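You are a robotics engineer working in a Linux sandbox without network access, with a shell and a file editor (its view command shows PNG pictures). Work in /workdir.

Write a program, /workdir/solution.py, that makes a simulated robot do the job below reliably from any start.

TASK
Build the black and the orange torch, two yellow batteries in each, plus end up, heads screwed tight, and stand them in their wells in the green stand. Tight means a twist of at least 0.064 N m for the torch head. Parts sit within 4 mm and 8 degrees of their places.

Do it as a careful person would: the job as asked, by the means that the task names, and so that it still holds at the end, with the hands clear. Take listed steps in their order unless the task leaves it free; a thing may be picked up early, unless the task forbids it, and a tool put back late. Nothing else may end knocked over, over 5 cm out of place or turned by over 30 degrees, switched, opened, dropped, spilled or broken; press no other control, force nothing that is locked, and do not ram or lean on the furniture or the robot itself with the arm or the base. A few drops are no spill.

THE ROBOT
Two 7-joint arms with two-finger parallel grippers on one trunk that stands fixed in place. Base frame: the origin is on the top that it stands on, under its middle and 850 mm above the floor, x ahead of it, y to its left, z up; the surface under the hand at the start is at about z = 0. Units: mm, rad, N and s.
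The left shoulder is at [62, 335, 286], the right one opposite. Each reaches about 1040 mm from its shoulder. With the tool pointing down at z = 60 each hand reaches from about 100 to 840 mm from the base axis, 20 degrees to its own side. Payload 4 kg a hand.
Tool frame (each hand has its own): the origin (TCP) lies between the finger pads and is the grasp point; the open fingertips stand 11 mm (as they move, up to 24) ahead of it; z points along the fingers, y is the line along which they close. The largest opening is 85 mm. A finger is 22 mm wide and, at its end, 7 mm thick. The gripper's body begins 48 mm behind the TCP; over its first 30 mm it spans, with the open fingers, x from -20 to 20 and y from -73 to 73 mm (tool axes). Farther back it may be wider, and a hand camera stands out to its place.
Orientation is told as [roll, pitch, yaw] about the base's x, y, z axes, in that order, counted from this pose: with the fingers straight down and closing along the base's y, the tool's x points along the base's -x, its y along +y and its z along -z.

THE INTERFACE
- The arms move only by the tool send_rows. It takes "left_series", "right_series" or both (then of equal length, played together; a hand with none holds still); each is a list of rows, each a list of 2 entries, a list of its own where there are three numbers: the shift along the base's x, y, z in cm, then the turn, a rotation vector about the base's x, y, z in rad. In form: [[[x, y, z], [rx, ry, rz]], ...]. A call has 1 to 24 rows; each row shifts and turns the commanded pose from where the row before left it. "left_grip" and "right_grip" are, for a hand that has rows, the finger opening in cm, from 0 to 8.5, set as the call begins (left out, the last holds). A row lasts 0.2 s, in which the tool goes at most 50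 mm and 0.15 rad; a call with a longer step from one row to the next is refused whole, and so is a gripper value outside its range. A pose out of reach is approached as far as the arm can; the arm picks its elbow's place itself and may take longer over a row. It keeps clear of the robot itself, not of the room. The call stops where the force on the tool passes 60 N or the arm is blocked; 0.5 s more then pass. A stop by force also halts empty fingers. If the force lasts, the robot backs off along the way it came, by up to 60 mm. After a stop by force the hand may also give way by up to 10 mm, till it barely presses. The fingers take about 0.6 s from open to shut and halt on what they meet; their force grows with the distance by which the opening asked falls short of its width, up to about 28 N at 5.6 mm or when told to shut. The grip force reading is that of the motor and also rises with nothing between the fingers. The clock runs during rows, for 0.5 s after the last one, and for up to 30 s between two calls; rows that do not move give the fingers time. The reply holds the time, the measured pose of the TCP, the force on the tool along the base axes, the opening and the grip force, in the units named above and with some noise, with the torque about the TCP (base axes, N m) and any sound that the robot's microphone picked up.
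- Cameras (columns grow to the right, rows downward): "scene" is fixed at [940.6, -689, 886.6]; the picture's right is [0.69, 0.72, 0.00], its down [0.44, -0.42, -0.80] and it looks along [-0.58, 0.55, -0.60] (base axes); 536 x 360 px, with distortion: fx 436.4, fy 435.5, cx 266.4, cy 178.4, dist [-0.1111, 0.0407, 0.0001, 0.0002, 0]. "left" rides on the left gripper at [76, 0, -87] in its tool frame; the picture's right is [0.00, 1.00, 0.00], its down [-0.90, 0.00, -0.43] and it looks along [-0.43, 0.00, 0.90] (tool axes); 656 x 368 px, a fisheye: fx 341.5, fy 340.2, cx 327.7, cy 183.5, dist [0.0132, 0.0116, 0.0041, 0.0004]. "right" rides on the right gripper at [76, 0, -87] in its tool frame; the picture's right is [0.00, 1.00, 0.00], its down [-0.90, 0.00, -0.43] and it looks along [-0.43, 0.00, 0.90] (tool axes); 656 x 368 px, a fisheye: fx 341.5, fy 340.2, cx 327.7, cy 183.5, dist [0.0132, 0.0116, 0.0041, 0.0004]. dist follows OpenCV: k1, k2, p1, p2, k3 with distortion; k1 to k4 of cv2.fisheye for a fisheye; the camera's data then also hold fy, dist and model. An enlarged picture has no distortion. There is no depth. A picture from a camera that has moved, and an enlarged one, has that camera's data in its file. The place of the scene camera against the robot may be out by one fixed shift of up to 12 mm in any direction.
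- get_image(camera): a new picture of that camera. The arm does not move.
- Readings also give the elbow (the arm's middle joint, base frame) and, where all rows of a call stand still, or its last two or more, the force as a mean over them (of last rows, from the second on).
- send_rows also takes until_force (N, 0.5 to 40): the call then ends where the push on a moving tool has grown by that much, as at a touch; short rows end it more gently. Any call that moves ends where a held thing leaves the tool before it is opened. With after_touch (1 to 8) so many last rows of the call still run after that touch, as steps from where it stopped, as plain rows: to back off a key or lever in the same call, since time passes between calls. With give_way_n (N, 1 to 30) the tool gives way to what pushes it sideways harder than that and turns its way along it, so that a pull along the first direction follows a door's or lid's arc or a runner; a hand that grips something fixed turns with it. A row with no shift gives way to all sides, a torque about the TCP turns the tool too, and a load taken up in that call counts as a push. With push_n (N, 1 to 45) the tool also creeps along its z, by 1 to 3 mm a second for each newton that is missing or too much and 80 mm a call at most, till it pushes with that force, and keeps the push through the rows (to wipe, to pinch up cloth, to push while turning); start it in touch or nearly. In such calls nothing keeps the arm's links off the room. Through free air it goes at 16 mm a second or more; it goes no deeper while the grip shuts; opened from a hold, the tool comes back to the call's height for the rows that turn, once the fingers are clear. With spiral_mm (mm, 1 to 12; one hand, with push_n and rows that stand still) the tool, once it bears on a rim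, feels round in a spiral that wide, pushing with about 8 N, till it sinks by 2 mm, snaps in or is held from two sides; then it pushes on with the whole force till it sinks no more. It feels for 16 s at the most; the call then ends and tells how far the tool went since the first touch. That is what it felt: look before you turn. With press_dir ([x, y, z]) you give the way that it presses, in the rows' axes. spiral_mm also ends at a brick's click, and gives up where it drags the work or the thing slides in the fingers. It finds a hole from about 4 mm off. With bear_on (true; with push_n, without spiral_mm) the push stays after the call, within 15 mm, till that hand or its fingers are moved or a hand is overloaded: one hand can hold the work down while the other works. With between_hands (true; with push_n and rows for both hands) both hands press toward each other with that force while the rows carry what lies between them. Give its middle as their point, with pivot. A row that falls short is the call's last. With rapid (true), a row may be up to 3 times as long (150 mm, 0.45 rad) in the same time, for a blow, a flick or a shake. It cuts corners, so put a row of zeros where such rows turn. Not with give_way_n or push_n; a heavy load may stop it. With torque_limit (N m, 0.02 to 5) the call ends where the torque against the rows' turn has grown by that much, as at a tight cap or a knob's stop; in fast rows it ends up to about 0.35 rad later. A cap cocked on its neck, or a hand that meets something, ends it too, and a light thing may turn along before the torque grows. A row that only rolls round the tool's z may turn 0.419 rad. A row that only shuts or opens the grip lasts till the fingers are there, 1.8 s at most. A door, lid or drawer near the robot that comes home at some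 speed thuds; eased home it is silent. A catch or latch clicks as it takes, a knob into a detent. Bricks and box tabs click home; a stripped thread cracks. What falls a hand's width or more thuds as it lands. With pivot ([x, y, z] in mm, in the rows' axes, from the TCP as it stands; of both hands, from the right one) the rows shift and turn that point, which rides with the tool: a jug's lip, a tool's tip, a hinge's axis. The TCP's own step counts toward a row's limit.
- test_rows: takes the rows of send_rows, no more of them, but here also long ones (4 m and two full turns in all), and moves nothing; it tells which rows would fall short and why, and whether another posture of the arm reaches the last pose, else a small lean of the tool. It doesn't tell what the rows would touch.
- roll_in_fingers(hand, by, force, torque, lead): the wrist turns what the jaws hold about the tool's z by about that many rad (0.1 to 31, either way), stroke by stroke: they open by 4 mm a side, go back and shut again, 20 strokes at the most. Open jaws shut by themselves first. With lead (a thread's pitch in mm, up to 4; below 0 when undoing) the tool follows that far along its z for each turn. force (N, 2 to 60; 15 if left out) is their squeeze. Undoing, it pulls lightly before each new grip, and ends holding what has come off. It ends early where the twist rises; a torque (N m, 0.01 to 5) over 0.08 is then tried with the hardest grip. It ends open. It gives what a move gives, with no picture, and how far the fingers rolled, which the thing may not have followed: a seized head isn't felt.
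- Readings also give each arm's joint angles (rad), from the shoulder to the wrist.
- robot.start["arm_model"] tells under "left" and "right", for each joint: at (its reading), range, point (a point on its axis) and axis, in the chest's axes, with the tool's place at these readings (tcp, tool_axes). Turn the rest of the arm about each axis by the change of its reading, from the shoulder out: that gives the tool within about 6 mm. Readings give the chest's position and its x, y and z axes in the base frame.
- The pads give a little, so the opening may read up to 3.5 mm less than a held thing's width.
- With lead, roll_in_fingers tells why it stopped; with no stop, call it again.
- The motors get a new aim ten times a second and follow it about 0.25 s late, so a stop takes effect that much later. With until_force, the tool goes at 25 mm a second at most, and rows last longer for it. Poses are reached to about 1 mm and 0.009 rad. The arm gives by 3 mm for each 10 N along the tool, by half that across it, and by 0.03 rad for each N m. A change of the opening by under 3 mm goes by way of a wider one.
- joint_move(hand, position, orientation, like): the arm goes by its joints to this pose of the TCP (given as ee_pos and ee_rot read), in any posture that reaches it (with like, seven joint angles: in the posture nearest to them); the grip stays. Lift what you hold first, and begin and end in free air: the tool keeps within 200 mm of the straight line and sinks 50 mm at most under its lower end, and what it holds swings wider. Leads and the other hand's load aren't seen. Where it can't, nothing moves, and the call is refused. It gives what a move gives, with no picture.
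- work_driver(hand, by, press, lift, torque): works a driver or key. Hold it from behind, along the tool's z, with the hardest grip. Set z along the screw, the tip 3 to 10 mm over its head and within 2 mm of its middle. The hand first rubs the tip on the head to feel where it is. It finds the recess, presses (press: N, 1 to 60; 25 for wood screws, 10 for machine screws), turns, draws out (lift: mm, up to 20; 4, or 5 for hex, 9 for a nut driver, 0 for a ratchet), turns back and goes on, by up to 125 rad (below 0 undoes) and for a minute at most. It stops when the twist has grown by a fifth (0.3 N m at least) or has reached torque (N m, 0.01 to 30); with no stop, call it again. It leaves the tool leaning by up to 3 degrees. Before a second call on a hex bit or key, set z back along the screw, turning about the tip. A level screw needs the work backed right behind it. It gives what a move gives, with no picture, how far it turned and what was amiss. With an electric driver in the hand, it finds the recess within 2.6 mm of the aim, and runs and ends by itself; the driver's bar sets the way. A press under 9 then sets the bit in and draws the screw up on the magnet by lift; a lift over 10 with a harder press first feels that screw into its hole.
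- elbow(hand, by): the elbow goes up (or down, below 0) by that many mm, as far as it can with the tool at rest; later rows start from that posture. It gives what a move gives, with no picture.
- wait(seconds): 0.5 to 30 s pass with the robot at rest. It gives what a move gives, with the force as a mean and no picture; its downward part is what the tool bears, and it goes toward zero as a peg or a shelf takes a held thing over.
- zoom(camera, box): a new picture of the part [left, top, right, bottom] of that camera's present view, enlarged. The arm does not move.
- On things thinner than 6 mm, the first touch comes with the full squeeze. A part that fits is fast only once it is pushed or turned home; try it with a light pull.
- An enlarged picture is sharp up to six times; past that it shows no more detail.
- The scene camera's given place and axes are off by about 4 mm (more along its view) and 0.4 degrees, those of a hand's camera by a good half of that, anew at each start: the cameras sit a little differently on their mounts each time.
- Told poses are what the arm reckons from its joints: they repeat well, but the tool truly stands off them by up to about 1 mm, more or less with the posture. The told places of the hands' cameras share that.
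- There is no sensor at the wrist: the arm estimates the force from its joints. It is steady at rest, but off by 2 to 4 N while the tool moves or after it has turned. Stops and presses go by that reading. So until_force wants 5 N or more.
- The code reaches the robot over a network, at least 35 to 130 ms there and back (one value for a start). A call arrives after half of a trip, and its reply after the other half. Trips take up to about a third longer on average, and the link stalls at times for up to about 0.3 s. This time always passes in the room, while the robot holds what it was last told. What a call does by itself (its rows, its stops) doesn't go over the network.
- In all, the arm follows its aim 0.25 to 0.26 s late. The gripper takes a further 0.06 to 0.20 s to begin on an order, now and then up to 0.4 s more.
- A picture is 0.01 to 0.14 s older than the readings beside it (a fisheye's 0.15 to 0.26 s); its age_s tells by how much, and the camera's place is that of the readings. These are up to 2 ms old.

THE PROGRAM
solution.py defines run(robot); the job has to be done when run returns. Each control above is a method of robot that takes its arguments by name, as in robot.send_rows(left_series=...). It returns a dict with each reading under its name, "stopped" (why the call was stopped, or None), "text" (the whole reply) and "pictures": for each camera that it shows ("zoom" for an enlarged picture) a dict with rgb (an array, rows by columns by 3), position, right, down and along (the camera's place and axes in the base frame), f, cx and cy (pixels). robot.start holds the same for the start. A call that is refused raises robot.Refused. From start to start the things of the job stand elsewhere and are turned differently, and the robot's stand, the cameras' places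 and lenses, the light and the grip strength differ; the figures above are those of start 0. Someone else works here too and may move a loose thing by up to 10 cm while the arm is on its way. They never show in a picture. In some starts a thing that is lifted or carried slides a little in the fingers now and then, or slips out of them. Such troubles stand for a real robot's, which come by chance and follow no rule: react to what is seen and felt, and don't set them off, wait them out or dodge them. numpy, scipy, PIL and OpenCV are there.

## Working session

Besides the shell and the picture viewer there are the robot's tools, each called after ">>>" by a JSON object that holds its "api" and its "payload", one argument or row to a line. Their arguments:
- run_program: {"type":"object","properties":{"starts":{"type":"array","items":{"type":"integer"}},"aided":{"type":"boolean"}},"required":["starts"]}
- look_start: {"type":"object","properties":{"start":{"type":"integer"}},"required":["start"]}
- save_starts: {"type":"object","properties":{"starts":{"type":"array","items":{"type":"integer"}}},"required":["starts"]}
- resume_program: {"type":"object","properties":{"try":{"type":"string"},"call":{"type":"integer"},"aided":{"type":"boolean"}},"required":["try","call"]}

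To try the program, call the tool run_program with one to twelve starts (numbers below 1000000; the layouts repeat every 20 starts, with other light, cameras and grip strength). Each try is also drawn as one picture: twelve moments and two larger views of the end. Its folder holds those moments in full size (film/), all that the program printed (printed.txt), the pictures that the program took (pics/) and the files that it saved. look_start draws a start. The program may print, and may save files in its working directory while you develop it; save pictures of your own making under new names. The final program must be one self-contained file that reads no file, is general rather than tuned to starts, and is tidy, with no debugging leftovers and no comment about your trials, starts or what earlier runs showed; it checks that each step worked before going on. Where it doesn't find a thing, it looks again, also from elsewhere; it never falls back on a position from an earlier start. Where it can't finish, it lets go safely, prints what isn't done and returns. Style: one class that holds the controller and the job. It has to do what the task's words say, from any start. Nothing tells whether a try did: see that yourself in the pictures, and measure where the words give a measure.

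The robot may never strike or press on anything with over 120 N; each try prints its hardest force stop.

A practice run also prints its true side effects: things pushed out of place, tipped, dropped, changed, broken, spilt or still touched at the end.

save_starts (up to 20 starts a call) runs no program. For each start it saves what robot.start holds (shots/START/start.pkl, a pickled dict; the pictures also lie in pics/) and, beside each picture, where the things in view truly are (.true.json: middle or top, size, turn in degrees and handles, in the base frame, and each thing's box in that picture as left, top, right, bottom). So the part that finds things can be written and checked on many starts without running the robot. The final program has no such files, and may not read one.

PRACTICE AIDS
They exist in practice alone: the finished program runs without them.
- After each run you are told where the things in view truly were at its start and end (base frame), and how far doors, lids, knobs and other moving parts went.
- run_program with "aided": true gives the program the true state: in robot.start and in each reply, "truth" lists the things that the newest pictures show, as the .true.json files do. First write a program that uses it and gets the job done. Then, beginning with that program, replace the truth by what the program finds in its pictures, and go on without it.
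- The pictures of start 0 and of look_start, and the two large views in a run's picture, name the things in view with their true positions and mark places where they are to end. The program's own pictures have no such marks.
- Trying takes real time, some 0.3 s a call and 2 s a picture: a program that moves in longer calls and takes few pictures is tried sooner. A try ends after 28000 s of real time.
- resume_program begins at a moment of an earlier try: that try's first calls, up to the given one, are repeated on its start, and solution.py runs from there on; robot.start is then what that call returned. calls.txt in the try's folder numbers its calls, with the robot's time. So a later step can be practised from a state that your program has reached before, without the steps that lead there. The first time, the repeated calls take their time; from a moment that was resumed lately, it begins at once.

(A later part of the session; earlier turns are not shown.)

```bash
cd /workdir && cat src/c_control.py
```

```text
class TorchBuilder:
    """The controller of both arms, and the job."""

    def __init__(self, robot):
        self.robot = robot
        self.state = robot.start
        self.held = dict.fromkeys(HANDS)        # the part in each hand
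        self.hold = dict.fromkeys(HANDS)        # and how it sits there, in the tool frame
        self.taken_by = {}                      # the grasp by which it was picked up
        self.parked = set()
        self.parts = []
        self.random = np.random.default_rng(0)
        self.boxes = MAST
        self.wells, self.tube, self.nest = {}, None, None
        self.shoulder, self.roll_sign, self.camera = {}, {}, {}
        for hand in HANDS:
            model = robot.start['arm_model'][hand]
            joints, tcp = np.array(model['point']), np.array(model['tcp'])
            self.shoulder[hand] = joints[0] * [1, 1, 0] + robot.start['chest position']
            self.links = norm(np.array([joints[3] - joints[1], joints[5] - joints[3], tcp - joints[5]]))
            self.roll_sign[hand] = np.sign(np.dot(model['axis'][6], tcp - joints[5]))
            view, tool = self.make_view('scene', robot.start['pictures'][hand]), self.axes(hand)
            self.camera[hand] = dict(view, eye=(view['eye'] - self.position(hand)) @ tool, axes=tool.T @ view['axes'])
        self.camera['scene'] = self.make_view('scene', robot.start['pictures']['scene'])

    # Readings

    def call(self, control, **arguments):
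        try:
            reply = getattr(self.robot, control)(**arguments)
        except self.robot.Refused as refusal:
            raise Trouble(f'{control} was refused: {refusal}') from None
        self.state = {**self.state, **reply}
        return reply

    def position(self, hand):
        return np.array(self.state[hand + '_ee_pos'], float)

    def axes(self, hand):
        return Rotation.from_euler('xyz', self.state[hand + '_ee_rot']).as_matrix() @ TOOL_DOWN

    def opening(self, hand):
        return self.state[hand + '_grip_width']

    def load(self, hand):
        """The part in the hand, where it now is."""
        return self.hold[hand].carried(self.position(hand), self.axes(hand))

    def by_top(self, hand):
        hold = self.hold[hand]
        return norm(hold.top) < norm(hold.foot) and not hold.by_ends

    def holder(self, part):
        return next((hand for hand in HANDS if self.held[hand] is part), None)

    # Pictures

    def lens_at(self, hand, position, axes):
        """What the hand's camera would be at this pose of the tool, on which it rides."""
        mount = self.camera[hand]
        return dict(mount, tcp=position, tool=axes, opening=self.opening(hand), eye=position + axes @ mount['eye'],
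                    axes=axes @ mount['axes'])

    def lens(self, camera):
        return self.lens_at(camera, self.position(camera), self.axes(camera)) if camera in HANDS else self.camera[camera]

    def make_view(self, camera, picture):
        view = dict(picture, planes=colour_planes(picture['rgb']))
        if camera in HANDS:
            lens = self.lens(camera)
            return dict(view, **{name: lens[name] for name in ('tcp', 'tool', 'opening', 'eye', 'axes')})
        axes = Rotation.from_matrix(np.column_stack([picture[k] for k in ('right', 'down', 'along')])).as_matrix()
        return dict(view, eye=np.array(picture['position'], float), axes=axes)

    def picture(self, camera):
        return self.make_view(camera, self.call('get_image', camera=camera)['pictures'][camera])

    def close_up(self, camera, points, margin):
        """An enlarged picture of what lies within margin (mm) of the points."""
        lens, points = self.lens(camera), np.reshape(points, (-1, 3))
        size = np.array(lens['rgb'].shape[1::-1])
        pixels, spare = project(lens, points), margin * pixels_per_mm(lens, points)[:, None]
        low, high = np.clip([(pixels - spare).min(axis=0), (pixels + spare).max(axis=0)], 0, size)
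        half = np.clip(max(high - low) / 2, size[0] / 12, size[1] / 2 - 1)
        middle = np.clip((low + high) / 2, half, size - half - 1)
        box = [int(v) for v in (*(middle - half), *(middle + half))]
        return self.make_view(camera, self.call('zoom', camera=camera, box=box)['pictures']['zoom'])

    # Reach and clearance

    def posture(self, hand, position, along):
        """Elbow, wrist and forearm direction, elbow up, for TCP positions and tool directions."""
        upper, fore, tool = self.links
        wrist = position - tool * along
        span = wrist - self.shoulder[hand]
        length = norm(span)[..., None]
        ahead = (upper ** 2 - fore ** 2 + length ** 2) / (2 * length)
        rise = np.sqrt(np.maximum(upper ** 2 - ahead ** 2, 0))
        elbow = self.shoulder[hand] + ahead * unit(span) + rise * across(UP, unit(span))
        return elbow, wrist, unit(wrist - elbow)

    def roll(self, hand, position, axes):
        """The angle of the last joint at this pose; it is zero where the camera faces away from the arm."""
        along = axes[..., 2]
        return angle_about(along, self.posture(hand, position, along)[2], axes[..., 0])

    def present_roll(self, hand):
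        roll = self.roll(hand, self.position(hand), self.axes(hand))
        joint = self.roll_sign[hand] * self.state[hand + '_joint angles'][6]
        return roll + 2 * np.pi * np.round((joint - roll) / (2 * np.pi))

    def rolled(self, hand, position, along, roll):
        """The tool's axes for a direction and an angle of the last joint."""
        zero = across(self.posture(hand, position, along)[2], along)
        roll = np.asarray(roll)[..., None]
        return frame(along, np.cos(roll) * zero + np.sin(roll) * np.cross(along, zero))

    def planned_joints(self, hand):
        """The joint angles with which the arm would have its elbow up at the present pose."""
        position, along, sign = self.position(hand), self.axes(hand)[:, 2], self.roll_sign[hand]
        elbow, wrist, fore = self.posture(hand, position, along)
        upper, out = unit(elbow - self.shoulder[hand]), across(wrist - self.shoulder[hand], UP)
        twist = angle_about(fore, np.cross(upper, fore), np.cross(fore, along))
        return np.array([-sign * np.arctan2(out[1], out[0]), np.arctan2(upper @ out, upper[2]), 0, angle(upper, fore),
                         sign * twist, angle(fore, along), sign * self.present_roll(hand)])

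    def reach_margin(self, hand, position, axes):
        """How far (roughly in mm) the poses are from the limits of the shoulder, the elbow and the wrist."""
        along = axes[..., 2]
        elbow, wrist, fore = self.posture(hand, position, along)
        span = wrist - self.shoulder[hand]
        length, bend = norm(span), angle(fore, along)
        twist = angle(np.cross(elbow - self.shoulder[hand], fore), np.cross(fore, along))
        return np.min([length - 252, self.links[0] + self.links[1] - 18 - length, 200 * (1.98 - bend),
                       200 * (bend - 0.3), 200 * (1.9 - twist), norm(span[..., :2]) - 110,
                       200 * (2.4 - np.abs(np.arctan2(span[..., 1], span[..., 0])))], axis=0)

    def in_reach(self, hand, position, axes, margin=4.0):
        return (self.reach_margin(hand, position, axes) > margin) & (np.abs(self.roll(hand, position, axes)) < ROLL_LIMIT)

    def arm_spheres(self, hand, position, axes, opening, elbow=None):
        """Spheres (..., n, 4) that cover the hand and, as the last ones, the arm's links at these poses."""
        planned, wrist, _ = self.posture(hand, position, axes[..., 2])
        joints = np.stack(np.broadcast_arrays(wrist, planned if elbow is None else elbow, self.shoulder[hand]), axis=-2)
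        centres = ARM[:, :3] @ joints
        links = np.concatenate([centres, np.broadcast_to(ARM[:, 3:], centres.shape[:-1] + (1,))], axis=-1)
        return np.concatenate([placed(hand_spheres(opening), position, axes), links], axis=-2)

    def loose_spheres(self, ignore=()):
        return [part.spheres() for part in self.parts
                if part.top is not None and part not in ignore and not self.holder(part)]

    def clearance(self, hand, position, axes, opening, ignore=(), load=None, other_arm=False):
        """The least gap from the arm, and from a load (a part in the tool frame), to all else."""
        spheres = self.arm_spheres(hand, position, axes, opening)
        gap = box_gaps(spheres[..., :-len(ARM), :], MOUNTS)
        if load:
            spheres = np.concatenate([spheres, placed(load.spheres(), position, axes)], axis=-2)
        gap = np.min([gap, box_gaps(spheres, self.boxes), (spheres[..., 2] - spheres[..., 3]).min(axis=-1)], axis=0)
        things = self.loose_spheres(ignore)
        if other_arm:
            other = OTHER[hand]
            arm = self.arm_spheres(other, self.position(other), self.axes(other), self.opening(other),
                                   np.array(self.state[other + '_elbow']))
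            things.append(arm + [0, 0, 0, 15])
        return np.minimum(gap, sphere_gaps(spheres, np.concatenate(things))) if things else gap

    def room(self, hand, positions, axes, opening, ignore=(), load=None):
        """The clearance at each of the poses; -inf where one is out of reach."""
        gaps, able = np.full(len(positions), -np.inf), self.in_reach(hand, positions, axes)
        if able.any():
            gaps[able] = self.clearance(hand, positions[able], axes[able], opening, ignore, load)
        return gaps

    def strain(self, hand, positions, axes):
        """A cost for poses near the limits of the arm's reach."""
        return (3 * np.maximum(0, 1 - self.reach_margin(hand, positions, axes) / 40)
                + 2 * np.maximum(0, np.abs(self.roll(hand, positions, axes)) - 2.2))

    def effort(self, hand, positions, axes):
        """A cost of getting to these poses, by which to choose between otherwise equal ones."""
        return (self.strain(hand, positions, axes) + norm(positions - self.position(hand)) / 600 + 1.0 * (hand in self.parked)
                + 0.2 * np.abs(self.roll(hand, positions, axes) - self.present_roll(hand)))

    # Moves

    def play(self, hand, positions, axes, **options):
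        """Sends the rows that lead through these poses. Returns why the robot stopped, or None."""
        self.parked.discard(hand)
        positions = np.vstack([self.position(hand), positions])
        axes = np.concatenate([self.axes(hand)[None], axes])
        turns = Rotation.from_matrix(axes[1:] @ np.swapaxes(axes[:-1], 1, 2)).as_rotvec()
        rows = np.stack([np.diff(positions, axis=0) / 10, turns], axis=1).tolist()
        for first in range(0, len(rows), 24):
            stopped = self.call('send_rows', **{hand + '_series': rows[first:first + 24]}, **options)['stopped']
            self.check_hold(hand)
            if stopped:
                return stopped
        return None

    def line(self, hand, position, axes=None, step=30.0, **options):
        """Moves straight to a pose. Returns why the robot stopped, or None."""
        start, begin = self.position(hand), self.axes(hand)
        rotation = np.zeros(3) if axes is None else Rotation.from_matrix(axes @ begin.T).as_rotvec()
        count = int(max(norm(position - start) / step, norm(rotation) / 0.12)) + 1
        shares = np.arange(1, count + 1)[:, None] / count
        return self.play(hand, start + shares * (position - start), turn(shares * rotation) @ begin, **options)

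    def move(self, hand, position, axes=None, step=30.0):
        """Moves straight to a pose, which nothing should hinder."""
        stopped = self.line(hand, position, axes, step)
        if stopped:
            raise Trouble(f'the {hand} arm was stopped: {stopped}')

    def shift(self, hand, by, step=30.0):
        self.move(hand, self.position(hand) + by, step=step)

    def settle(self, hand, position, axes, along):
        """Moves straight to a pose and works off what is left of the error across a direction."""
        self.move(hand, position, axes)
        for _ in range(2):
            miss = aside(position - self.position(hand), along)
            if norm(miss) < 0.45 and angle(self.axes(hand)[:, 2], axes[:, 2]) < 0.007:
                break
            self.move(hand, self.position(hand) + 0.7 * miss, axes)

    def grip(self, hand, opening):
        if abs(opening - self.opening(hand)) > 2:
            self.call('send_rows', **{hand + '_series': [STILL], hand + '_grip': min(opening, 85.0) / 10})

    def release(self, hand, extra=16.0):
        hold, self.held[hand], self.hold[hand] = self.hold[hand], None, None
        self.grip(hand, hold.widths[1] + extra)

    def check_hold(self, hand):
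        """Raises if what the hand held has left it."""
        part = self.held[hand]
        if part and (self.opening(hand) < min(self.hold[hand].widths[0], 33) - 7 or 'left the tool' in str(self.state['stopped'])):
            middle = self.load(hand).middle
            if part.top is None or norm(aside(middle - part.middle, part.axis)) > 15:
                part.lose(middle)
            self.held[hand] = self.hold[hand] = None
            self.call('wait', seconds=2)
            raise Trouble(f'the {part} slipped from the {hand} hand')

    def course(self, hand, corners, along, roll):
        """Poses close together along the corners; the tool turns on the way between the second and the last but one."""
        begin, first = self.axes(hand), self.present_roll(hand)
        legs = norm(np.diff(corners, axis=0))
        tilt = unit(np.cross(begin[:, 2], along)) * angle(begin[:, 2], along)
        turning = abs(roll - first) + norm(tilt)
        middle = legs[1:-1] + 1e-6
        costs = np.concatenate([legs[:1], middle * max(1, 200 * turning / middle.sum()), legs[-1:]]) + 1e-6
        marks = np.concatenate([[0], np.cumsum(costs)])
        at = np.concatenate([np.linspace(a, b, int((b - a) / 18) + 2)[1:] for a, b in zip(marks, marks[1:])])
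        positions = np.column_stack([np.interp(at, marks, corners[:, k]) for k in range(3)])
        shares = np.interp(at, marks[[1, -2]], [0, 1])
        return positions, self.rolled(hand, positions, turn(np.outer(shares, tilt)) @ begin[:, 2],
                                      first + shares * (roll - first))

    def passage(self, hand, position, axes):
        """A test of which poses on the way to this one are in reach and leave a gap; near its ends less will do."""
        def gaps(*poses):
            return self.clearance(hand, *poses, self.opening(hand), load=self.hold[hand], other_arm=True)

        ends = np.array([self.position(hand), position]), np.array([self.axes(hand), axes])
        end_gaps, end_margins = gaps(*ends), self.reach_margin(hand, *ends)

        def passable(positions, turned, gap):
            away = norm(positions[:, None] - ends[0])
            good = self.reach_margin(hand, positions, turned) >= (end_margins - 5 + 0.1 * away).min(axis=1, initial=0)
            least_gap = (end_gaps - 1.5 + 0.12 * np.maximum(away - 60, 0)).min(axis=1, initial=gap)
            return good & (gaps(positions, turned) >= least_gap)

        return passable

    def route(self, hand, position, axes):
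        """The shortest of some plain ways to a pose that is in reach and clear all along, or None."""
        start, roll, passable = self.position(hand), self.roll(hand, position, axes), self.passage(hand, position, axes)
        ways = []
        for lift in (0, 35, 70, 110, 160, 220, 290, 370):
            level = min(start[2], position[2]) + lift
            ends = [np.append(p[:2], max(p[2], level)) for p in (start, position)]
            height = max(ends[0][2], ends[1][2])
            detours = [[]] + [[[x, y, height]] for x in (180, 270, 360)
                              for y in (start[1], position[1], (start[1] + position[1]) / 2, 0.0)]
            detours += [[[x, start[1], height], [x, position[1], height]] for x in (200, 290, 370)]
            ways += [np.array([start, ends[0], *detour, ends[1], position]) for detour in detours]
        ways.sort(key=lambda way: norm(np.diff(way, axis=0)).sum() + 40 * len(way))
        courses = (self.course(hand, way, axes[:, 2], roll) + (gap,) for gap in (25, 12) for way in ways)
        return next((course[:2] for course in courses if passable(*course).all()), None)

    def winding_route(self, hand, position, axes):
        """A way to a pose, found by growing random branches from both its ends until two meet; or None.

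        A state on it is the position, and the tool's direction and roll scaled to lengths.
        """
        passable, scale = self.passage(hand, position, axes), 200

        def poses(states):
            return states[:, :3], self.rolled(hand, states[:, :3], unit(states[:, 3:6]), states[:, 6] / scale)

        def stretch(first, last):
            states = np.linspace(first, last, int(norm(last - first) / 14) + 2)[1:]
            good = (norm(states[:, 3:6]) > 0.75 * scale) & passable(*poses(states), 15)
            return states[:np.argmin(np.append(good, False))], good.all()

        def grow(tree, target):
            branch = min(tree, key=lambda branch: norm(branch[-1] - target))
            states, whole = stretch(branch[-1], target)
            if len(states):
                tree.append(branch + [states[-1 if whole else len(states) * 2 // 3]])
            return whole

        trees = ([[np.r_[self.position(hand), scale * self.axes(hand)[:, 2], scale * self.present_roll(hand)]]],
                 [[np.r_[position, scale * axes[:, 2], scale * self.roll(hand, position, axes)]]])
        for count in range(800):
            tree, other = trees[count % 2], trees[1 - count % 2]
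            target = self.random.uniform([130, -450, 150, -1, -1, -1, -ROLL_LIMIT], [480, 450, 450, 1, 1, 0, ROLL_LIMIT])
            target = np.r_[target[:3], scale * unit(target[3:6]), scale * target[6]]
            if count % 8 < 4:
                target = tree[-1][-1] + (target - tree[-1][-1]) * 0.3 * (self.random.random(7) < 0.4) + np.r_[60 * UP, np.zeros(4)]
            grow(tree, target)
            if grow(other, tree[-1][-1]):
                corners, way = trees[0][-1] + trees[1][-1][-2::-1], []
                while len(corners) > 1:
                    far = next((k for k in range(len(corners) - 1, 1, -1) if stretch(corners[0], corners[k])[1]), 1)
                    way.append(np.linspace(corners[0], corners[far], int(norm(corners[far] - corners[0]) / 14) + 2)[1:])
                    corners = corners[far:]
                return poses(np.concatenate(way))
        return None

    def sway(self, hand, joints):
        """The tool's poses while the joints go to these angles, at which it stands as it does now."""
        model, shares = self.robot.start['arm_model'][hand], np.linspace(0, 1, 15)[:, None]
        angles = (1 - shares) * self.state[hand + '_joint angles'] + shares * joints - model['at']
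        positions, axes = np.array(model['tcp']), np.eye(3)
        for joint in reversed(range(7)):
            point, rotation = model['point'][joint], turn(np.outer(angles[:, joint], model['axis'][joint]))
            positions, axes = point + dot(rotation, (positions - point)[..., None, :]), rotation @ axes
        positions += self.position(hand) - (1 - shares) * positions[0] - shares * positions[-1]
        return positions, axes @ axes[0].T @ self.axes(hand)

    def straighten(self, hand):
        """Brings the elbow up again where it has drifted aside, if the tool has room to sway as it does so."""
        position, axes, joints = self.position(hand), self.axes(hand), self.planned_joints(hand)
        if np.abs(joints - self.state[hand + '_joint angles']).max() < 0.35 or not self.in_reach(hand, position, axes, 0):
            return
        way = self.sway(hand, joints)
        gaps = self.clearance(hand, *way, self.opening(hand), load=self.hold[hand], other_arm=True)
        if gaps.min() > 8 + 0.3 * norm(way[0] - position).max():
            try:
                self.call('joint_move', hand=hand, position=position.tolist(), like=joints.tolist(),
                          orientation=Rotation.from_matrix(axes @ TOOL_DOWN).as_euler('xyz').tolist())
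            except Trouble as trouble:
                print(trouble)
            self.check_hold(hand)

    def follow(self, hand, positions, axes):
        """Plays a course of close poses in rows of a safe length, as far as the arm keeps to it."""
        positions = np.vstack([self.position(hand), positions])
        turns = Rotation.from_matrix(np.concatenate([self.axes(hand)[None], axes]))
        steps = np.maximum(norm(np.diff(positions, axis=0)) / (32 if self.held[hand] else 44),
                           (turns[1:] * turns[:-1].inv()).magnitude() / 0.135) + 1e-6
        marks = np.concatenate([[0], np.cumsum(steps)])
        count = int(marks[-1] + 1) + 1
        weights = np.minimum(1, (np.minimum(np.arange(count), np.arange(count)[::-1]) + 1) / 2)
        at = np.minimum(np.cumsum(weights) / weights.sum(), 1) * marks[-1]
        self.straighten(hand)
        for stretch in np.array_split(at, count // 11 + 1):
            places = np.column_stack([np.interp(stretch, marks, positions[:, k]) for k in range(3)])
            stopped = self.play(hand, places, Slerp(marks, turns)(stretch).as_matrix())
            if stopped:
                raise Trouble(f'the {hand} arm was stopped: {stopped}')
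            self.straighten(hand)
            if norm(places[-1] - self.position(hand)) > 6:
                return

    def go(self, hand, positions, axes, costs=None):
        """Takes the hand by a clear way to a pose, or to the cheapest of several that it can get to."""
        positions, axes = np.reshape(positions, (-1, 3)), np.reshape(axes, (-1, 3, 3))
        costs = np.zeros(1) if costs is None else costs
        goals = np.argsort(costs)[:min(5, np.isfinite(costs).sum())]
        for index, planner in [(index, self.route) for index in goals] + [(index, self.winding_route) for index in goals[:2]]:
            for _ in range(3):
                way = planner(hand, positions[index], axes[index])
                if way is None:
                    break
                self.follow(hand, *way)
                turned = Rotation.from_matrix(axes[index] @ self.axes(hand).T).magnitude()
                if norm(positions[index] - self.position(hand)) < 4 and turned < 0.03:
                    return index
        raise Trouble(f'no clear way for the {hand} arm')

    def park(self, hand):
        """Takes a hand out of the other's way, to its own side."""
        if hand not in self.parked:
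            places = np.array([[x, SIDE[hand] * 580, z] for x in (280.0, 350.0) for z in (300.0, 360.0)])
            along = np.tile(-UP, (len(places), 1))
            axes = self.rolled(hand, places, along, np.full(len(places), np.clip(self.present_roll(hand), -2, 2)))
            self.go(hand, places, axes, np.arange(len(places)))
            self.parked.add(hand)

    def vantage(self, point, directions, distance, hands=HANDS):
        """Takes a camera to look at a point from one of these directions. Returns its hand."""
        options = []
        for hand in (hand for hand in hands if not self.held[hand]):
            sights = [[-np.sin(off), 0, np.cos(off)] for off in (0.05, 0.25, 0.5)]
            axes = np.concatenate([frame(-direction, around(direction, 16)) @ frame(sight, [1, 0, 0]).T
                                   for direction in directions for sight in sights])
            eyes = point + distance * np.repeat(directions, 16 * len(sights), axis=0)
            positions = eyes - axes @ self.camera[hand]['eye']
            costs = self.effort(hand, positions, axes) + 2 * angle(axes[:, :, 2], -UP)
            best = np.argsort(np.where(self.in_reach(hand, positions, axes), costs, np.inf))[:150]
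            positions, axes, costs = positions[best], axes[best], costs[best]
            costs[self.room(hand, positions, axes, self.opening(hand)) < 15] = np.inf
            options.append((costs.min(), hand, positions, axes, costs))
        _, hand, *poses = min(options, key=lambda option: option[0])
        if not np.isfinite(poses[2]).any():
            raise Trouble('no hand can look from there')
        self.park(OTHER[hand])
        self.go(hand, *poses)
        return hand

    def hover(self, hand, position, axes, outline, top, axis):
        """Goes to the pose, or a little to one side of it, so that the camera shows most of an outline."""
        sideways = across(axes[:, 0] - axes[:, 2] * 0.7, UP)
        offsets = np.array([0.0, -25, 25, -50, 50, -75, -100])
        positions, all_axes = position + np.outer(offsets, sideways), np.tile(axes, (len(offsets), 1, 1))
        costs = np.abs(offsets) / 400
        for index, place in enumerate(positions):
            lens = self.lens_at(hand, place, axes)
            if self.hold[hand]:
                lens['cover'] = self.hold[hand].carried(place, axes).spheres()
            whole = len(contour(outline, top, axis, lens['eye'])[0])
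            costs[index] -= 1.5 * len(contour_in(lens, outline, top, axis)[0]) / max(whole, 100)
            costs[index] += 2 * max(0, 0.4 - angle(lens['eye'] - top, axis)) * any(row[0] == 'side' for row in outline)
        gaps = self.room(hand, positions, all_axes, self.opening(hand), load=self.hold[hand])
        costs[(gaps < 12) & (offsets != 0)] = np.inf
        self.go(hand, positions, all_axes, costs)
```

```bash
cd /workdir && head -c 29000 src/e_job.py
```

```text
    # Handling

    @staticmethod
    def off_floor(part, positions, axes, width):
        """The positions, raised as needed to keep the fingers off what a part rests on."""
        floor = max(part.middle[2] - (part.radius if part.lying else part.length / 2), 0)
        lowest = positions[:, 2] + fingertip(width) * axes[:, 2, 2] - np.abs(axes[:, 2, :2]) @ [11, width / 2 + 12]
        return positions + np.outer(np.maximum(floor + 2.5 - lowest, 0), UP)

    def side_grasps(self, part, tilts):
        """Grasps all round a part near its top: positions, axes, ways out, tilts against the part's axis, and the width.

        With a tilt above zero the camera sees the part more from the side.
        """
        tilt, toward = np.repeat(tilts, 24)[:, None], np.tile(around(part.axis, 24), (len(tilts), 1))
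        axes = frame(-part.axis * np.cos(tilt) - toward * np.sin(tilt), toward * np.cos(tilt) - part.axis * np.sin(tilt))
        fair = (axes[:, 2, 2] < -0.4) & (np.abs(axes[:, 2, 1]) < 0.28)
        axes, tilt, width = axes[fair], tilt[fair], 2 * part.radius
        positions = part.top - (FINGER_REACH - fingertip(width) * np.cos(tilt) - 11 * np.abs(np.sin(tilt))) * part.axis
        ways_out = 0 * positions + (part.axis if part.sunk else UP)
        return self.off_floor(part, positions, axes, width), axes, ways_out, tilt[:, 0], width

    def end_grasps(self, part):
        """Such grasps by the two ends of a lying part, with their tilts about its axis."""
        tilt = np.radians(np.tile(np.arange(-60, 61, 15), 2))
        ways_out = turn(np.outer(tilt, part.axis)) @ UP
        axes = frame(-ways_out, np.cross(np.outer(np.repeat([-1, 1], len(tilt) // 2), part.axis), ways_out))
        positions = part.middle + (fingertip(part.length) - 8) * ways_out
        return self.off_floor(part, positions, axes, part.length), axes, ways_out, tilt, part.length

    @staticmethod
    def takings(hold):
        """The axes, in the frame of the tool that holds a part, with which the other hand can take it by its top."""
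        axes, holder = frame(-hold.axis, around(hold.axis, 4)), hand_spheres(hold.widths[0])
        gaps = [sphere_gaps(placed(hand_spheres(2 * hold.radius + play), np.tile(hold.top + back * hold.axis, (4, 1)), axes), holder)
                for play, back in ((0, 0), (22, 0), (22, 30))]
        return axes[(np.min(gaps, axis=0) > 2) & (not hold.by_ends)]

    def clear_grasps(self, part, hands, tilts):
        """All grasps for which there is room, each with a cost and its tilt, the cheapest first."""
        kinds = [self.side_grasps(part, tilts), self.side_grasps(part.reversed, tilts)]
        if part.lying and part.length > 100:
            kinds.append(self.side_grasps(replace(part.reversed, top=part.foot + 30 * part.axis), np.radians([-90, 90])))
        elif part.lying:
            kinds.append(self.end_grasps(part))
        options = []
        for hand in hands:
            for kind, (positions, axes, ways_out, tilt, width) in enumerate(kinds):
                costs = np.minimum(np.abs(tilt) * 4, 5) + self.effort(hand, positions, axes)
                costs += 15 * np.abs(axes[:, 2, 1]) * part.lying + 3 * ((tilt < -0.4) | (tilt > 1.1)) * (kind == 0)
                for vain in part.vain_axes:
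                    costs += 5 * (np.abs(axes[:, :, 1] @ vain[:, 1]) > 0.9) + 5 * (np.sum(axes * vain, axis=(1, 2)) > 2.75)
                for play in (20.0, 11.0, 6.0):
                    gaps = [self.room(hand, positions + rise * ways_out, axes, width + play, [part])
                            for rise in (0, 15, max(70, part.sunk + 35))]
                    total = costs + 40 / play + np.maximum(20 - np.minimum(gaps[1], gaps[2] - 10), 0) / 4
                    total += np.clip(4 - gaps[0], 0, 4) * (not part.lying)
                    options += [(total[i], abs(tilt[i]), Grasp(hand, positions[i], axes[i], ways_out[i], width + play, kind == 0))
                                for i in np.flatnonzero(np.min(gaps, axis=0) > 0.5)]
        return sorted(options, key=lambda option: option[0])

    def plan_grasp(self, part, seat, hands=HANDS, tilts=np.radians(np.arange(-90, 91, 15))):
        """The best grasp: if it may be, one by the top with which the hand can take the part straight to the seat.

        Next come those from which it is stood up anew or passes to the other hand, last those that only move it.
        """
        axial = replace(part, top=np.zeros(3), axis=-UP, key=None)
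        onward = {hand: self.seat_poses(OTHER[hand], axial, seat)[2].min() if seat else np.inf for hand in hands}
        least, best = np.inf, None
        for cost, tilt, grasp in self.clear_grasps(part, hands, tilts):
            if cost > least:
                break
            hold = part.gripped(grasp.position, grasp.axes)
            if not grasp.direct:
                cost += 4 + min(onward[grasp.hand], 8) if len(self.takings(hold)) else 25
            elif seat:
                further = self.seat_poses(grasp.hand, hold, seat)[2].min()
                grasp.direct = bool(np.isfinite(further))
                cost += further if grasp.direct else 8 if tilt < 1.1 or part.length > 100 else 25
            if cost < least:
                least, best = cost, grasp
        if best is None:
            raise Trouble(f'no hand can grip the {part}')
        return best

    def seat_poses(self, hand, hold, seat):
        """Tool poses that bring the held part's foot to the mouth of a seat, and their costs (inf: it can't be)."""
        keys = around(seat.axis, 24) if seat.key is None or hold.key is None else seat.key[None]
        positions, axes = hold.tool_poses(seat.top + hold.length * seat.axis, seat.axis, keys)
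        opening = 2 * hold.radius + 16
        things = [part for part in self.parts if part.top is not None and norm(part.top - seat.top) < 10]
        gaps = [self.room(hand, positions - depth * seat.axis, axes, opening, things)
                for depth in (seat.depth - (14 if seat.outline else 3), -40)]
        costs = self.strain(hand, positions + 40 * seat.axis, axes) + np.maximum(30 - gaps[1], 0) / 10
        return positions, axes, np.where(np.min(gaps, axis=0) > 6, costs, np.inf)

    def approach(self, part, seat, **limits):
        """Sets the open fingers of a fitting hand about a part. Returns the grasp."""
        if part.top is None:
            self.search([part])
        if part.lying:
            self.examine_end(part)
        try:
            grasp = self.plan_grasp(part, seat, **limits)
        except Trouble:
            if not part.sunk:
                part.missed.append(part.middle)
                part.lose()
            raise
        hand = grasp.hand
        self.park(OTHER[hand])
        self.grip(hand, grasp.opening)
        try:
            self.hover(hand, grasp.position + 70 * grasp.way_out, grasp.axes, part.outline, part.top, part.axis)
            self.examine(hand, part)
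            self.park(OTHER[hand])
            grasp = self.plan_grasp(part, seat, hands=[hand], **limits)
            above = grasp.position + (2 * part.radius + 8 if part.lying else FINGER_REACH + 9) * grasp.way_out
            self.grip(hand, grasp.opening)
            self.go(hand, above, grasp.axes)
            self.settle(hand, above, grasp.axes, grasp.way_out)
            stopped = all(self.line(hand, grasp.position, grasp.axes, step=4, until_force=7) for _ in range(2))
            if stopped and norm(self.position(hand) - grasp.position) > 3:
                self.move(hand, above + 20 * grasp.way_out)
                raise Trouble(f'the {hand} hand met something beside the {part}')
        except Trouble:
            part.vain_axes += [grasp.axes] * (part.top is not None)
            raise
        return grasp

    def take(self, hand, part, pose):
        """Shuts the fingers on a part at this pose. Returns whether they hold it."""
        opening = self.opening(hand)
        self.grip(hand, 0)
        hold = pose.gripped(self.position(hand), self.axes(hand))
        if not hold.widths[0] - 6 < self.opening(hand) < hold.widths[1] + 3:
            self.grip(hand, opening)
            return False
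        if not hold.by_ends:
            hold.top, hold.axis = hold.top * [1, 0, 1], unit(hold.axis * [1, 0, 1])
        self.held[hand], self.hold[hand] = part, hold
        return True

    def pick(self, part, seat):
        grasp = self.approach(part, seat)
        hand, self.taken_by[grasp.hand] = grasp.hand, grasp
        held = self.take(hand, part, part)
        self.shift(hand, (part.sunk + 35) * grasp.way_out, step=12)
        if not held:
            raise Trouble(f'the {hand} hand missed the {part}')
        if part.lying and not self.hold[hand].by_ends:
            self.gauge(hand)

    def meeting(self, giver):
        """Poses of both hands at which the part that one holds can pass to the other."""
        taker, hold = OTHER[giver], self.hold[giver]
        tops = np.array([[x, y, z] for x in (260.0, 320, 380) for y in (-70, 0, 70) for z in (190, 260, 330)])
        directions = unit([[x, SIDE[taker], z] for x in (-0.6, -0.3, 0, 0.3, 0.6) for z in (-0.5, 0, 0.5)])
        poses = [(*hold.tool_poses(top, axis, around(axis, 12)), np.tile(top, (12, 1)), np.tile(axis, (12, 1)))
                 for top in tops for axis in directions]
        takings = self.takings(hold)
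        positions, axes, tops, directions = (np.concatenate(column * len(takings)) for column in zip(*poses))
        taking = axes @ np.repeat(takings, len(axes) // len(takings), axis=0)
        stops = [(giver, positions, axes), (giver, positions - 80 * axes[:, :, 2], axes), (taker, tops, taking),
                 (taker, tops + 90 * directions, taking)]
        ease = np.min([np.minimum(self.reach_margin(*stop), 100 * (ROLL_LIMIT - np.abs(self.roll(*stop))))
                       for stop in stops], axis=0)
        best = np.argsort(tops[:, 2] / 30 + 6 * angle(axes[:, :, 2], -UP) - np.minimum(ease, 35))[:200]
        gaps = np.min([self.room(hand, p[best], a[best], 65) for hand, p, a in stops], axis=0)
        if gaps.max() < 15:
            raise Trouble('the hands cannot meet')
        index = best[np.argmax(gaps >= min(30, gaps.max()))]
        return positions[index], axes[index], taking[index]

    def hand_over(self, giver):
        """Passes a part that is held by its foot to the other hand, which takes it by its top."""
        taker, part = OTHER[giver], self.held[giver]
        position, axes, taking = self.meeting(giver)
        self.park(taker)
        self.go(giver, position, axes)
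        self.grip(taker, 2 * part.radius + 22)
        pose = self.load(giver)
        self.go(taker, pose.top + 170 * pose.axis, taking)
        try:
            self.move(taker, pose.top + 65 * pose.axis, taking)
            self.check_hold(giver)
            fingers = placed(hand_spheres(self.opening(giver)), self.position(giver), self.axes(giver))
            view = dict(self.close_up(taker, pose.top, pose.radius + 22), cover=fingers)
            plane = square_to(pose.axis)
            top = match(view, pose.outline, [(pose.top, pose.axis, grid(*(16 * plane), step=1.2))], 1.2)[1]
            found = fit([view], pose.outline, top, pose.axis, np.vstack([20 * plane, 3 * pose.axis]), 0.06 * plane,
                        reaches=(2.5, 1.5, 0.8, 0.5))
            if found.share < 0.45:
                raise Trouble(f'the {part} does not show in the {giver} hand')
            pose.top, pose.axis = found.top, found.axis
            pose.key = find_tab(view, pose) if part.kind == 'barrel' else None
            taking = frame(-pose.axis, taking[:, 0])
            goal = pose.top - (FINGER_REACH - fingertip(2 * part.radius)) * pose.axis
            self.settle(taker, goal + 32 * pose.axis, taking, pose.axis)
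            self.line(taker, goal, taking, step=4, until_force=7)
            self.check_hold(giver)
            if norm(self.position(taker) - goal) > 4 or not self.take(taker, part, pose):
                raise Trouble(f'the {taker} hand missed the {part}')
        except Trouble:
            self.shift(taker, -110 * self.axes(taker)[:, 2])
            raise
        self.taken_by.pop(taker, None)
        self.release(giver, 22)
        self.shift(giver, -80 * self.axes(giver)[:, 2])
        self.park(giver)

    def depth(self, hand, seat):
        """How deep the foot of the held part is in a seat."""
        return (seat.top - self.load(hand).foot) @ seat.axis

    def lower(self, hand, seat, depth):
        """Lowers the held part gently along a seat's axis, until it is that deep or bears. Returns how deep it is."""
        reached = [self.depth(hand, seat)] * 2
        while self.line(hand, self.position(hand) - (depth - reached[-1]) * seat.axis, step=2, until_force=5):
            reached.append(self.depth(hand, seat))
            if reached[-1] > seat.depth - 2 or reached[-1] < reached[-3 if reached[-1] > 20 else -2] + 1.5:
                break
        return self.depth(hand, seat)

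    def feel_in(self, hand, seat):
        """Feels round on the rim of a seat, pushing lightly, until the held part sinks in."""
        self.call('send_rows', **{hand + '_series': [STILL] * 3}, push_n=4, spiral_mm=4, press_dir=(-seat.axis).tolist())
        self.check_hold(hand)

    def turn_in(self, hand, seat, goal):
        """Turns a barrel whose switch bears on the tube a little to either side, to find the slot. Returns its depth."""
        position, axes, pivot = self.position(hand) + 2.5 * seat.axis, self.axes(hand), self.load(hand).top
        for by in (0.05, -0.05, 0.1, -0.1):
            rotation = turn(by * seat.axis)
            self.move(hand, pivot + rotation @ (position - pivot), rotation @ axes)
            if self.lower(hand, seat, goal) > SWITCH_LEVEL + 5:
                break
        return self.depth(hand, seat)

    def align(self, hand, seat, height):
        """Sets the held part in line with a seat, its foot that high over the mouth."""
        hold = self.hold[hand]
        axes = swing(self.load(hand).axis, seat.axis) @ self.axes(hand)
        if seat.key is not None:
            axes = turn(seat.axis * angle_about(seat.axis, axes @ hold.key, seat.key)) @ axes
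        mouth = seat.top - axes @ hold.foot
        self.go(hand, mouth + 28 * seat.axis, axes)
        self.settle(hand, mouth + height * seat.axis, axes, seat.axis)

    def insert(self, hand, seat):
        """Puts the held part into a seat and lets it go."""
        part = self.held[hand]
        self.park(OTHER[hand])
        positions, axes, costs = self.seat_poses(hand, self.hold[hand], seat)
        best = np.argmin(costs + self.effort(hand, positions, axes))
        self.hover(hand, positions[best] + 38 * seat.axis, axes[best], OUTLINES[seat.outline], seat.top, seat.axis)
        if not self.gauge(hand) or (seat.key is not None and self.hold[hand].key is None):
            raise Trouble(f'it does not show how the {part} sits in the hand')
        view = dict(self.close_up(hand, seat.top, 36), cover=self.load(hand).spheres())
        found = fit_standing(view, OUTLINES[seat.outline], seat.top, seat.axis, 4.5)
        if found.share > 0.4:
            seat.top = found.top
        elif dot(unit(view['eye'] - seat.top), seat.axis) > 0.6 and found.count > 60:
            raise Trouble(f'the {seat.outline} is not where it was')
        self.align(hand, seat, 6)
        goal = seat.depth + 1.5 * seat.firm
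        depth = self.lower(hand, seat, goal)
        for _ in range(3):
            if seat.key is not None and abs(depth - SWITCH_LEVEL) < 5:
                depth = self.turn_in(hand, seat, goal)
            elif depth < seat.depth - (1 if seat.firm else 4):
                self.feel_in(hand, seat)
                depth = self.depth(hand, seat)
                if 3 < depth < seat.depth - 2:
                    depth = self.lower(hand, seat, goal)
        if depth < seat.depth - (2.8 if seat.firm else 8):
            self.shift(hand, (depth + 30) * seat.axis, step=12)
            raise Trouble(f'the {part} did not go into the {seat.outline}')
        self.release(hand)
        self.shift(hand, 45 * seat.axis, step=20)

    def free_spots(self, hand, seat, room):
        """The spots of the bench that have that much room round them, the handiest first."""
        spots = grid([240, 0, 0], [0, 330, 0], step=30) + [330, 30, 0]
        probes = np.column_stack([spots, np.zeros(len(spots))])[:, None]
        free = np.minimum(box_gaps(probes, np.vstack([self.boxes, MOUNTS])), sphere_gaps(probes, np.concatenate(self.loose_spheres())))
        away = sum(norm(aside(spots - place, UP)) for place in [self.position(hand)] + ([seat.top] if seat else []))
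        order = np.argsort(away / 8 - np.minimum(free, room + 35))
        return spots[order[free[order] > room]]

    def set_down(self, hand, seat):
        """Stands the held part on a free spot of the bench from which a hand can take it straight to the seat."""
        part = self.held[hand]
        for spot in self.free_spots(hand, seat, 40)[:80]:
            place = Seat(None, spot, UP, 0.0, True)
            positions, axes, costs = self.seat_poses(hand, self.hold[hand], place)
            standing = Part(part.colour, part.kind, spot + part.length * UP)
            try:
                if np.isfinite(costs).any() and (not seat or self.plan_grasp(standing, seat).direct):
                    break
            except Trouble:
                continue
        else:
            raise Trouble(f'there is no room to stand the {part} up')
        self.park(OTHER[hand])
        self.go(hand, positions + 38 * UP, axes, costs + self.effort(hand, positions, axes))
        self.align(hand, place, 8 if self.gauge(hand) else 26)
        self.lower(hand, place, 4)
        standing = self.load(hand)
        part.top, part.axis, part.key, part.sunk = standing.foot * [1, 1, 0] + part.length * UP, UP, standing.key, 0.0
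        self.release(hand, 20)
        self.shift(hand, 45 * UP, step=20)

    def lay_down(self, hand, seat):
        """Puts the held part on a free spot of the bench, to rest there as it did where it was picked up."""
        part, grasp = self.held[hand], self.taken_by[hand]
        spots = self.free_spots(hand, seat, 20 + part.length / 2)[:10]
        middles = np.repeat(spots, 12, axis=0) + (part.middle[2] - self.support(part.middle)) * UP
        turns = turn(np.outer(np.arange(len(middles)) * np.pi / 6, UP))
        positions, axes = middles + turns @ (grasp.position - part.middle), turns @ grasp.axes
        costs = self.effort(hand, positions, axes) + np.arange(len(middles)) / 100
        costs[self.room(hand, positions + 10 * UP, axes, grasp.opening) < 8] = np.inf
        self.park(OTHER[hand])
        best = self.go(hand, positions + 30 * UP, axes, costs)
        self.line(hand, positions[best] - UP, axes[best], step=2, until_force=5)
        part.top, part.axis, part.key = middles[best] + turns[best] @ (part.top - part.middle), turns[best] @ part.axis, None
        part.vain_axes.append(axes[best])
        self.release(hand, 14)
        self.shift(hand, 45 * UP, step=20)

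    def put_down(self, hand, seat=None):
        """Stands the held part on the bench or, if the hand can't, lays it down."""
        part = self.held[hand]
        try:
            if self.by_top(hand):
                return self.set_down(hand, seat)
        except Trouble as trouble:
            if not self.held[hand] or hand not in self.taken_by or part.sunk:
                raise
            print(trouble)
        self.lay_down(hand, seat)

    def can_insert(self, hand, seat):
        """Whether the hand can put what it holds into the seat; a barrel's switch has to show for that."""
        hold = self.hold[hand]
        blind = seat.key is not None and hold.key is None and dot(unit(self.camera[hand]['eye'] - hold.top), hold.axis) < 0.25
        return self.by_top(hand) and not blind and np.isfinite(self.seat_poses(hand, hold, seat)[2]).any()

    def bring(self, part, seat, seated):
        """Takes a part to a seat, turning it over or regripping it as needed, until seated() sees it there."""
        tries, in_doubt = 0, False
        for _ in range(30):
            hand = self.holder(part)
            try:
                if hand is None and in_doubt:
                    in_doubt = False
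                    if seated():
                        return
                elif hand is None:
                    tries = 0
                    self.pick(part, seat)
                elif tries < 2 and self.can_insert(hand, seat):
                    tries, in_doubt = tries + 1, True
                    self.insert(hand, seat)
                elif tries < 2 and not self.by_top(hand) and len(self.takings(self.hold[hand])):
                    tries += 1
                    self.hand_over(hand)
                    tries = 0
                else:
                    in_doubt = False
                    self.put_down(hand, seat)
            except Missing:
                raise
            except Trouble as trouble:
                print(trouble)
        raise Trouble(f'the {part} could not be put into the {seat.outline}')

    # The job

    def survey(self):
        """Finds the furniture and the parts, and works out how the cameras sit."""
        self.find_stand()
        loose = [Part('yellow', 'battery') for _ in range(4)] + [Part('orange', 'barrel'), Part('orange', 'head')]
        barrel = Part('black', 'barrel', self.tube.top + (122 - TUBE_DEPTH) * self.tube.axis, self.tube.axis, sunk=TUBE_DEPTH)
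        self.parts = loose + [barrel, Part('black', 'head', self.nest, -UP)]
        self.search(loose)
        error = self.calibrate('right', 'orange well', self.wells['orange'].top, UP)[0].top - self.wells['orange'].top
        for well in self.wells.values():
            well.top = well.top + error
        found, views = self.calibrate('left', 'black rim', barrel.top, barrel.axis)
        barrel.top, barrel.axis = found.top, found.axis
        tabs = [tab for tab in (find_tab(view, barrel) for view in views) if tab is not None]
        if not tabs:
            raise Trouble("the black barrel's switch is not to be seen")
        self.tube.top, self.tube.axis = found.top - (122 - TUBE_DEPTH) * found.axis, found.axis
        self.tube.key = across(np.median(tabs, axis=0), found.axis)

    def part(self, colour, kind):
        return next(part for part in self.parts if (part.colour, part.kind) == (colour, kind))

    def mount_barrel(self, colour):
        barrel = self.part(colour, 'barrel')
        if not barrel.sunk:
            self.bring(barrel, self.tube, lambda: self.sits(barrel, self.tube, TUBE_DEPTH))

    def load_batteries(self, colour):
        barrel = self.part(colour, 'barrel')
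        for count in (1, 2):
            batteries = [part for part in self.parts if part.kind == 'battery']
            battery = min(batteries, key=lambda part: np.inf if part.top is None else norm(part.top - barrel.top))

            def loaded():
                if self.count_batteries(barrel) == count:
                    return True
                battery.lose(battery.near if battery.top is None else barrel.top)
                return False

            self.bring(battery, Seat(colour + ' rim', barrel.top, barrel.axis, 50 - FINGER_REACH - 3, False), loaded)
            self.parts.remove(battery)

    def fit_head(self, colour):
        barrel, head = self.part(colour, 'barrel'), self.part(colour, 'head')
        rim = Seat(colour + ' rim', barrel.top, barrel.axis, 7.4, True)
        for _ in range(3):
            if not head.sunk:
                self.bring(head, rim, lambda: self.sits(head, rim, rim.depth))
            try:
                self.screw(head, rim)
            except Trouble as trouble:
                print(trouble)
                continue
            self.parts.remove(barrel)
            head.kind, head.top, head.sunk = 'torch', aside(head.top - rim.top, rim.axis) + rim.top + 20 * rim.axis, TUBE_DEPTH
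            return
        raise Trouble(f'the {head} could not be screwed on')

    def screw(self, head, rim):
        """Turns the head until the twist rises after the thread's full turn, and tries that twist once more."""
        hand = self.approach(head, None, tilts=np.zeros(1)).hand
        self.grip(hand, 0)
        for _ in range(5 if self.opening(hand) > 2 * head.radius - 6 else 0):
            reply = self.call('roll_in_fingers', hand=hand, by=7.5, force=20, torque=TWIST, lead=2.6)
            rolled, rose = reply['fingers rolled'], 'twist' in str(reply['stopped'])
            head.turned += rolled
            if rose and head.turned > 4 and rolled < 0.3:
                self.shift(hand, 45 * head.axis, step=20)
                return
            if rose and head.turned <= 4:
                self.call('roll_in_fingers', hand=hand, by=-head.turned - 1, force=20, lead=-2.6)
                head.turned = 0.0
            if head.turned == 0 or not rose:
                self.grip(hand, 0)
                self.feel_in(hand, rim)
        self.grip(hand, 2 * head.radius + 20)
        self.shift(hand, 45 * head.axis, step=20)
        raise Trouble(f'the {head} does not screw tight')

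    def stand(self, colour):
        torch, well = self.part(colour, 'torch'), self.wells[colour]
        self.bring(torch, well, lambda: self.sits(torch, well, well.depth))

    def withdraw(self):
        """Sets down what a hand still holds, and takes both hands clear."""
        for hand in HANDS:
            try:
                if self.held[hand]:
                    self.put_down(hand)
            except Trouble as trouble:
                print(trouble)
        for hand in HANDS:
            try:
                self.park(hand)
            except Trouble as trouble:
                print(trouble)

    def work(self):
        steps = [('find the parts', self.survey, ())]
        for colour in ('black', 'orange'):
            steps += [(f'put the {colour} barrel in the tube', self.mount_barrel, (colour,)),
                      (f'load the {colour} barrel', self.load_batteries, (colour,)),
                      (f'screw on the {colour} head', self.fit_head, (colour,)),
                      (f'stand the {colour} torch in its well', self.stand, (colour,))]
        try:
            while steps:
                steps[0][1](*steps[0][2])
                steps.pop(0)
            print('Both torches are built and stand in their wells.')
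        except Trouble as trouble:
            print(f'Stopped: {trouble}. Not done: ' + '; '.join(step[0] for step in steps) + '.')
        self.withdraw()
```

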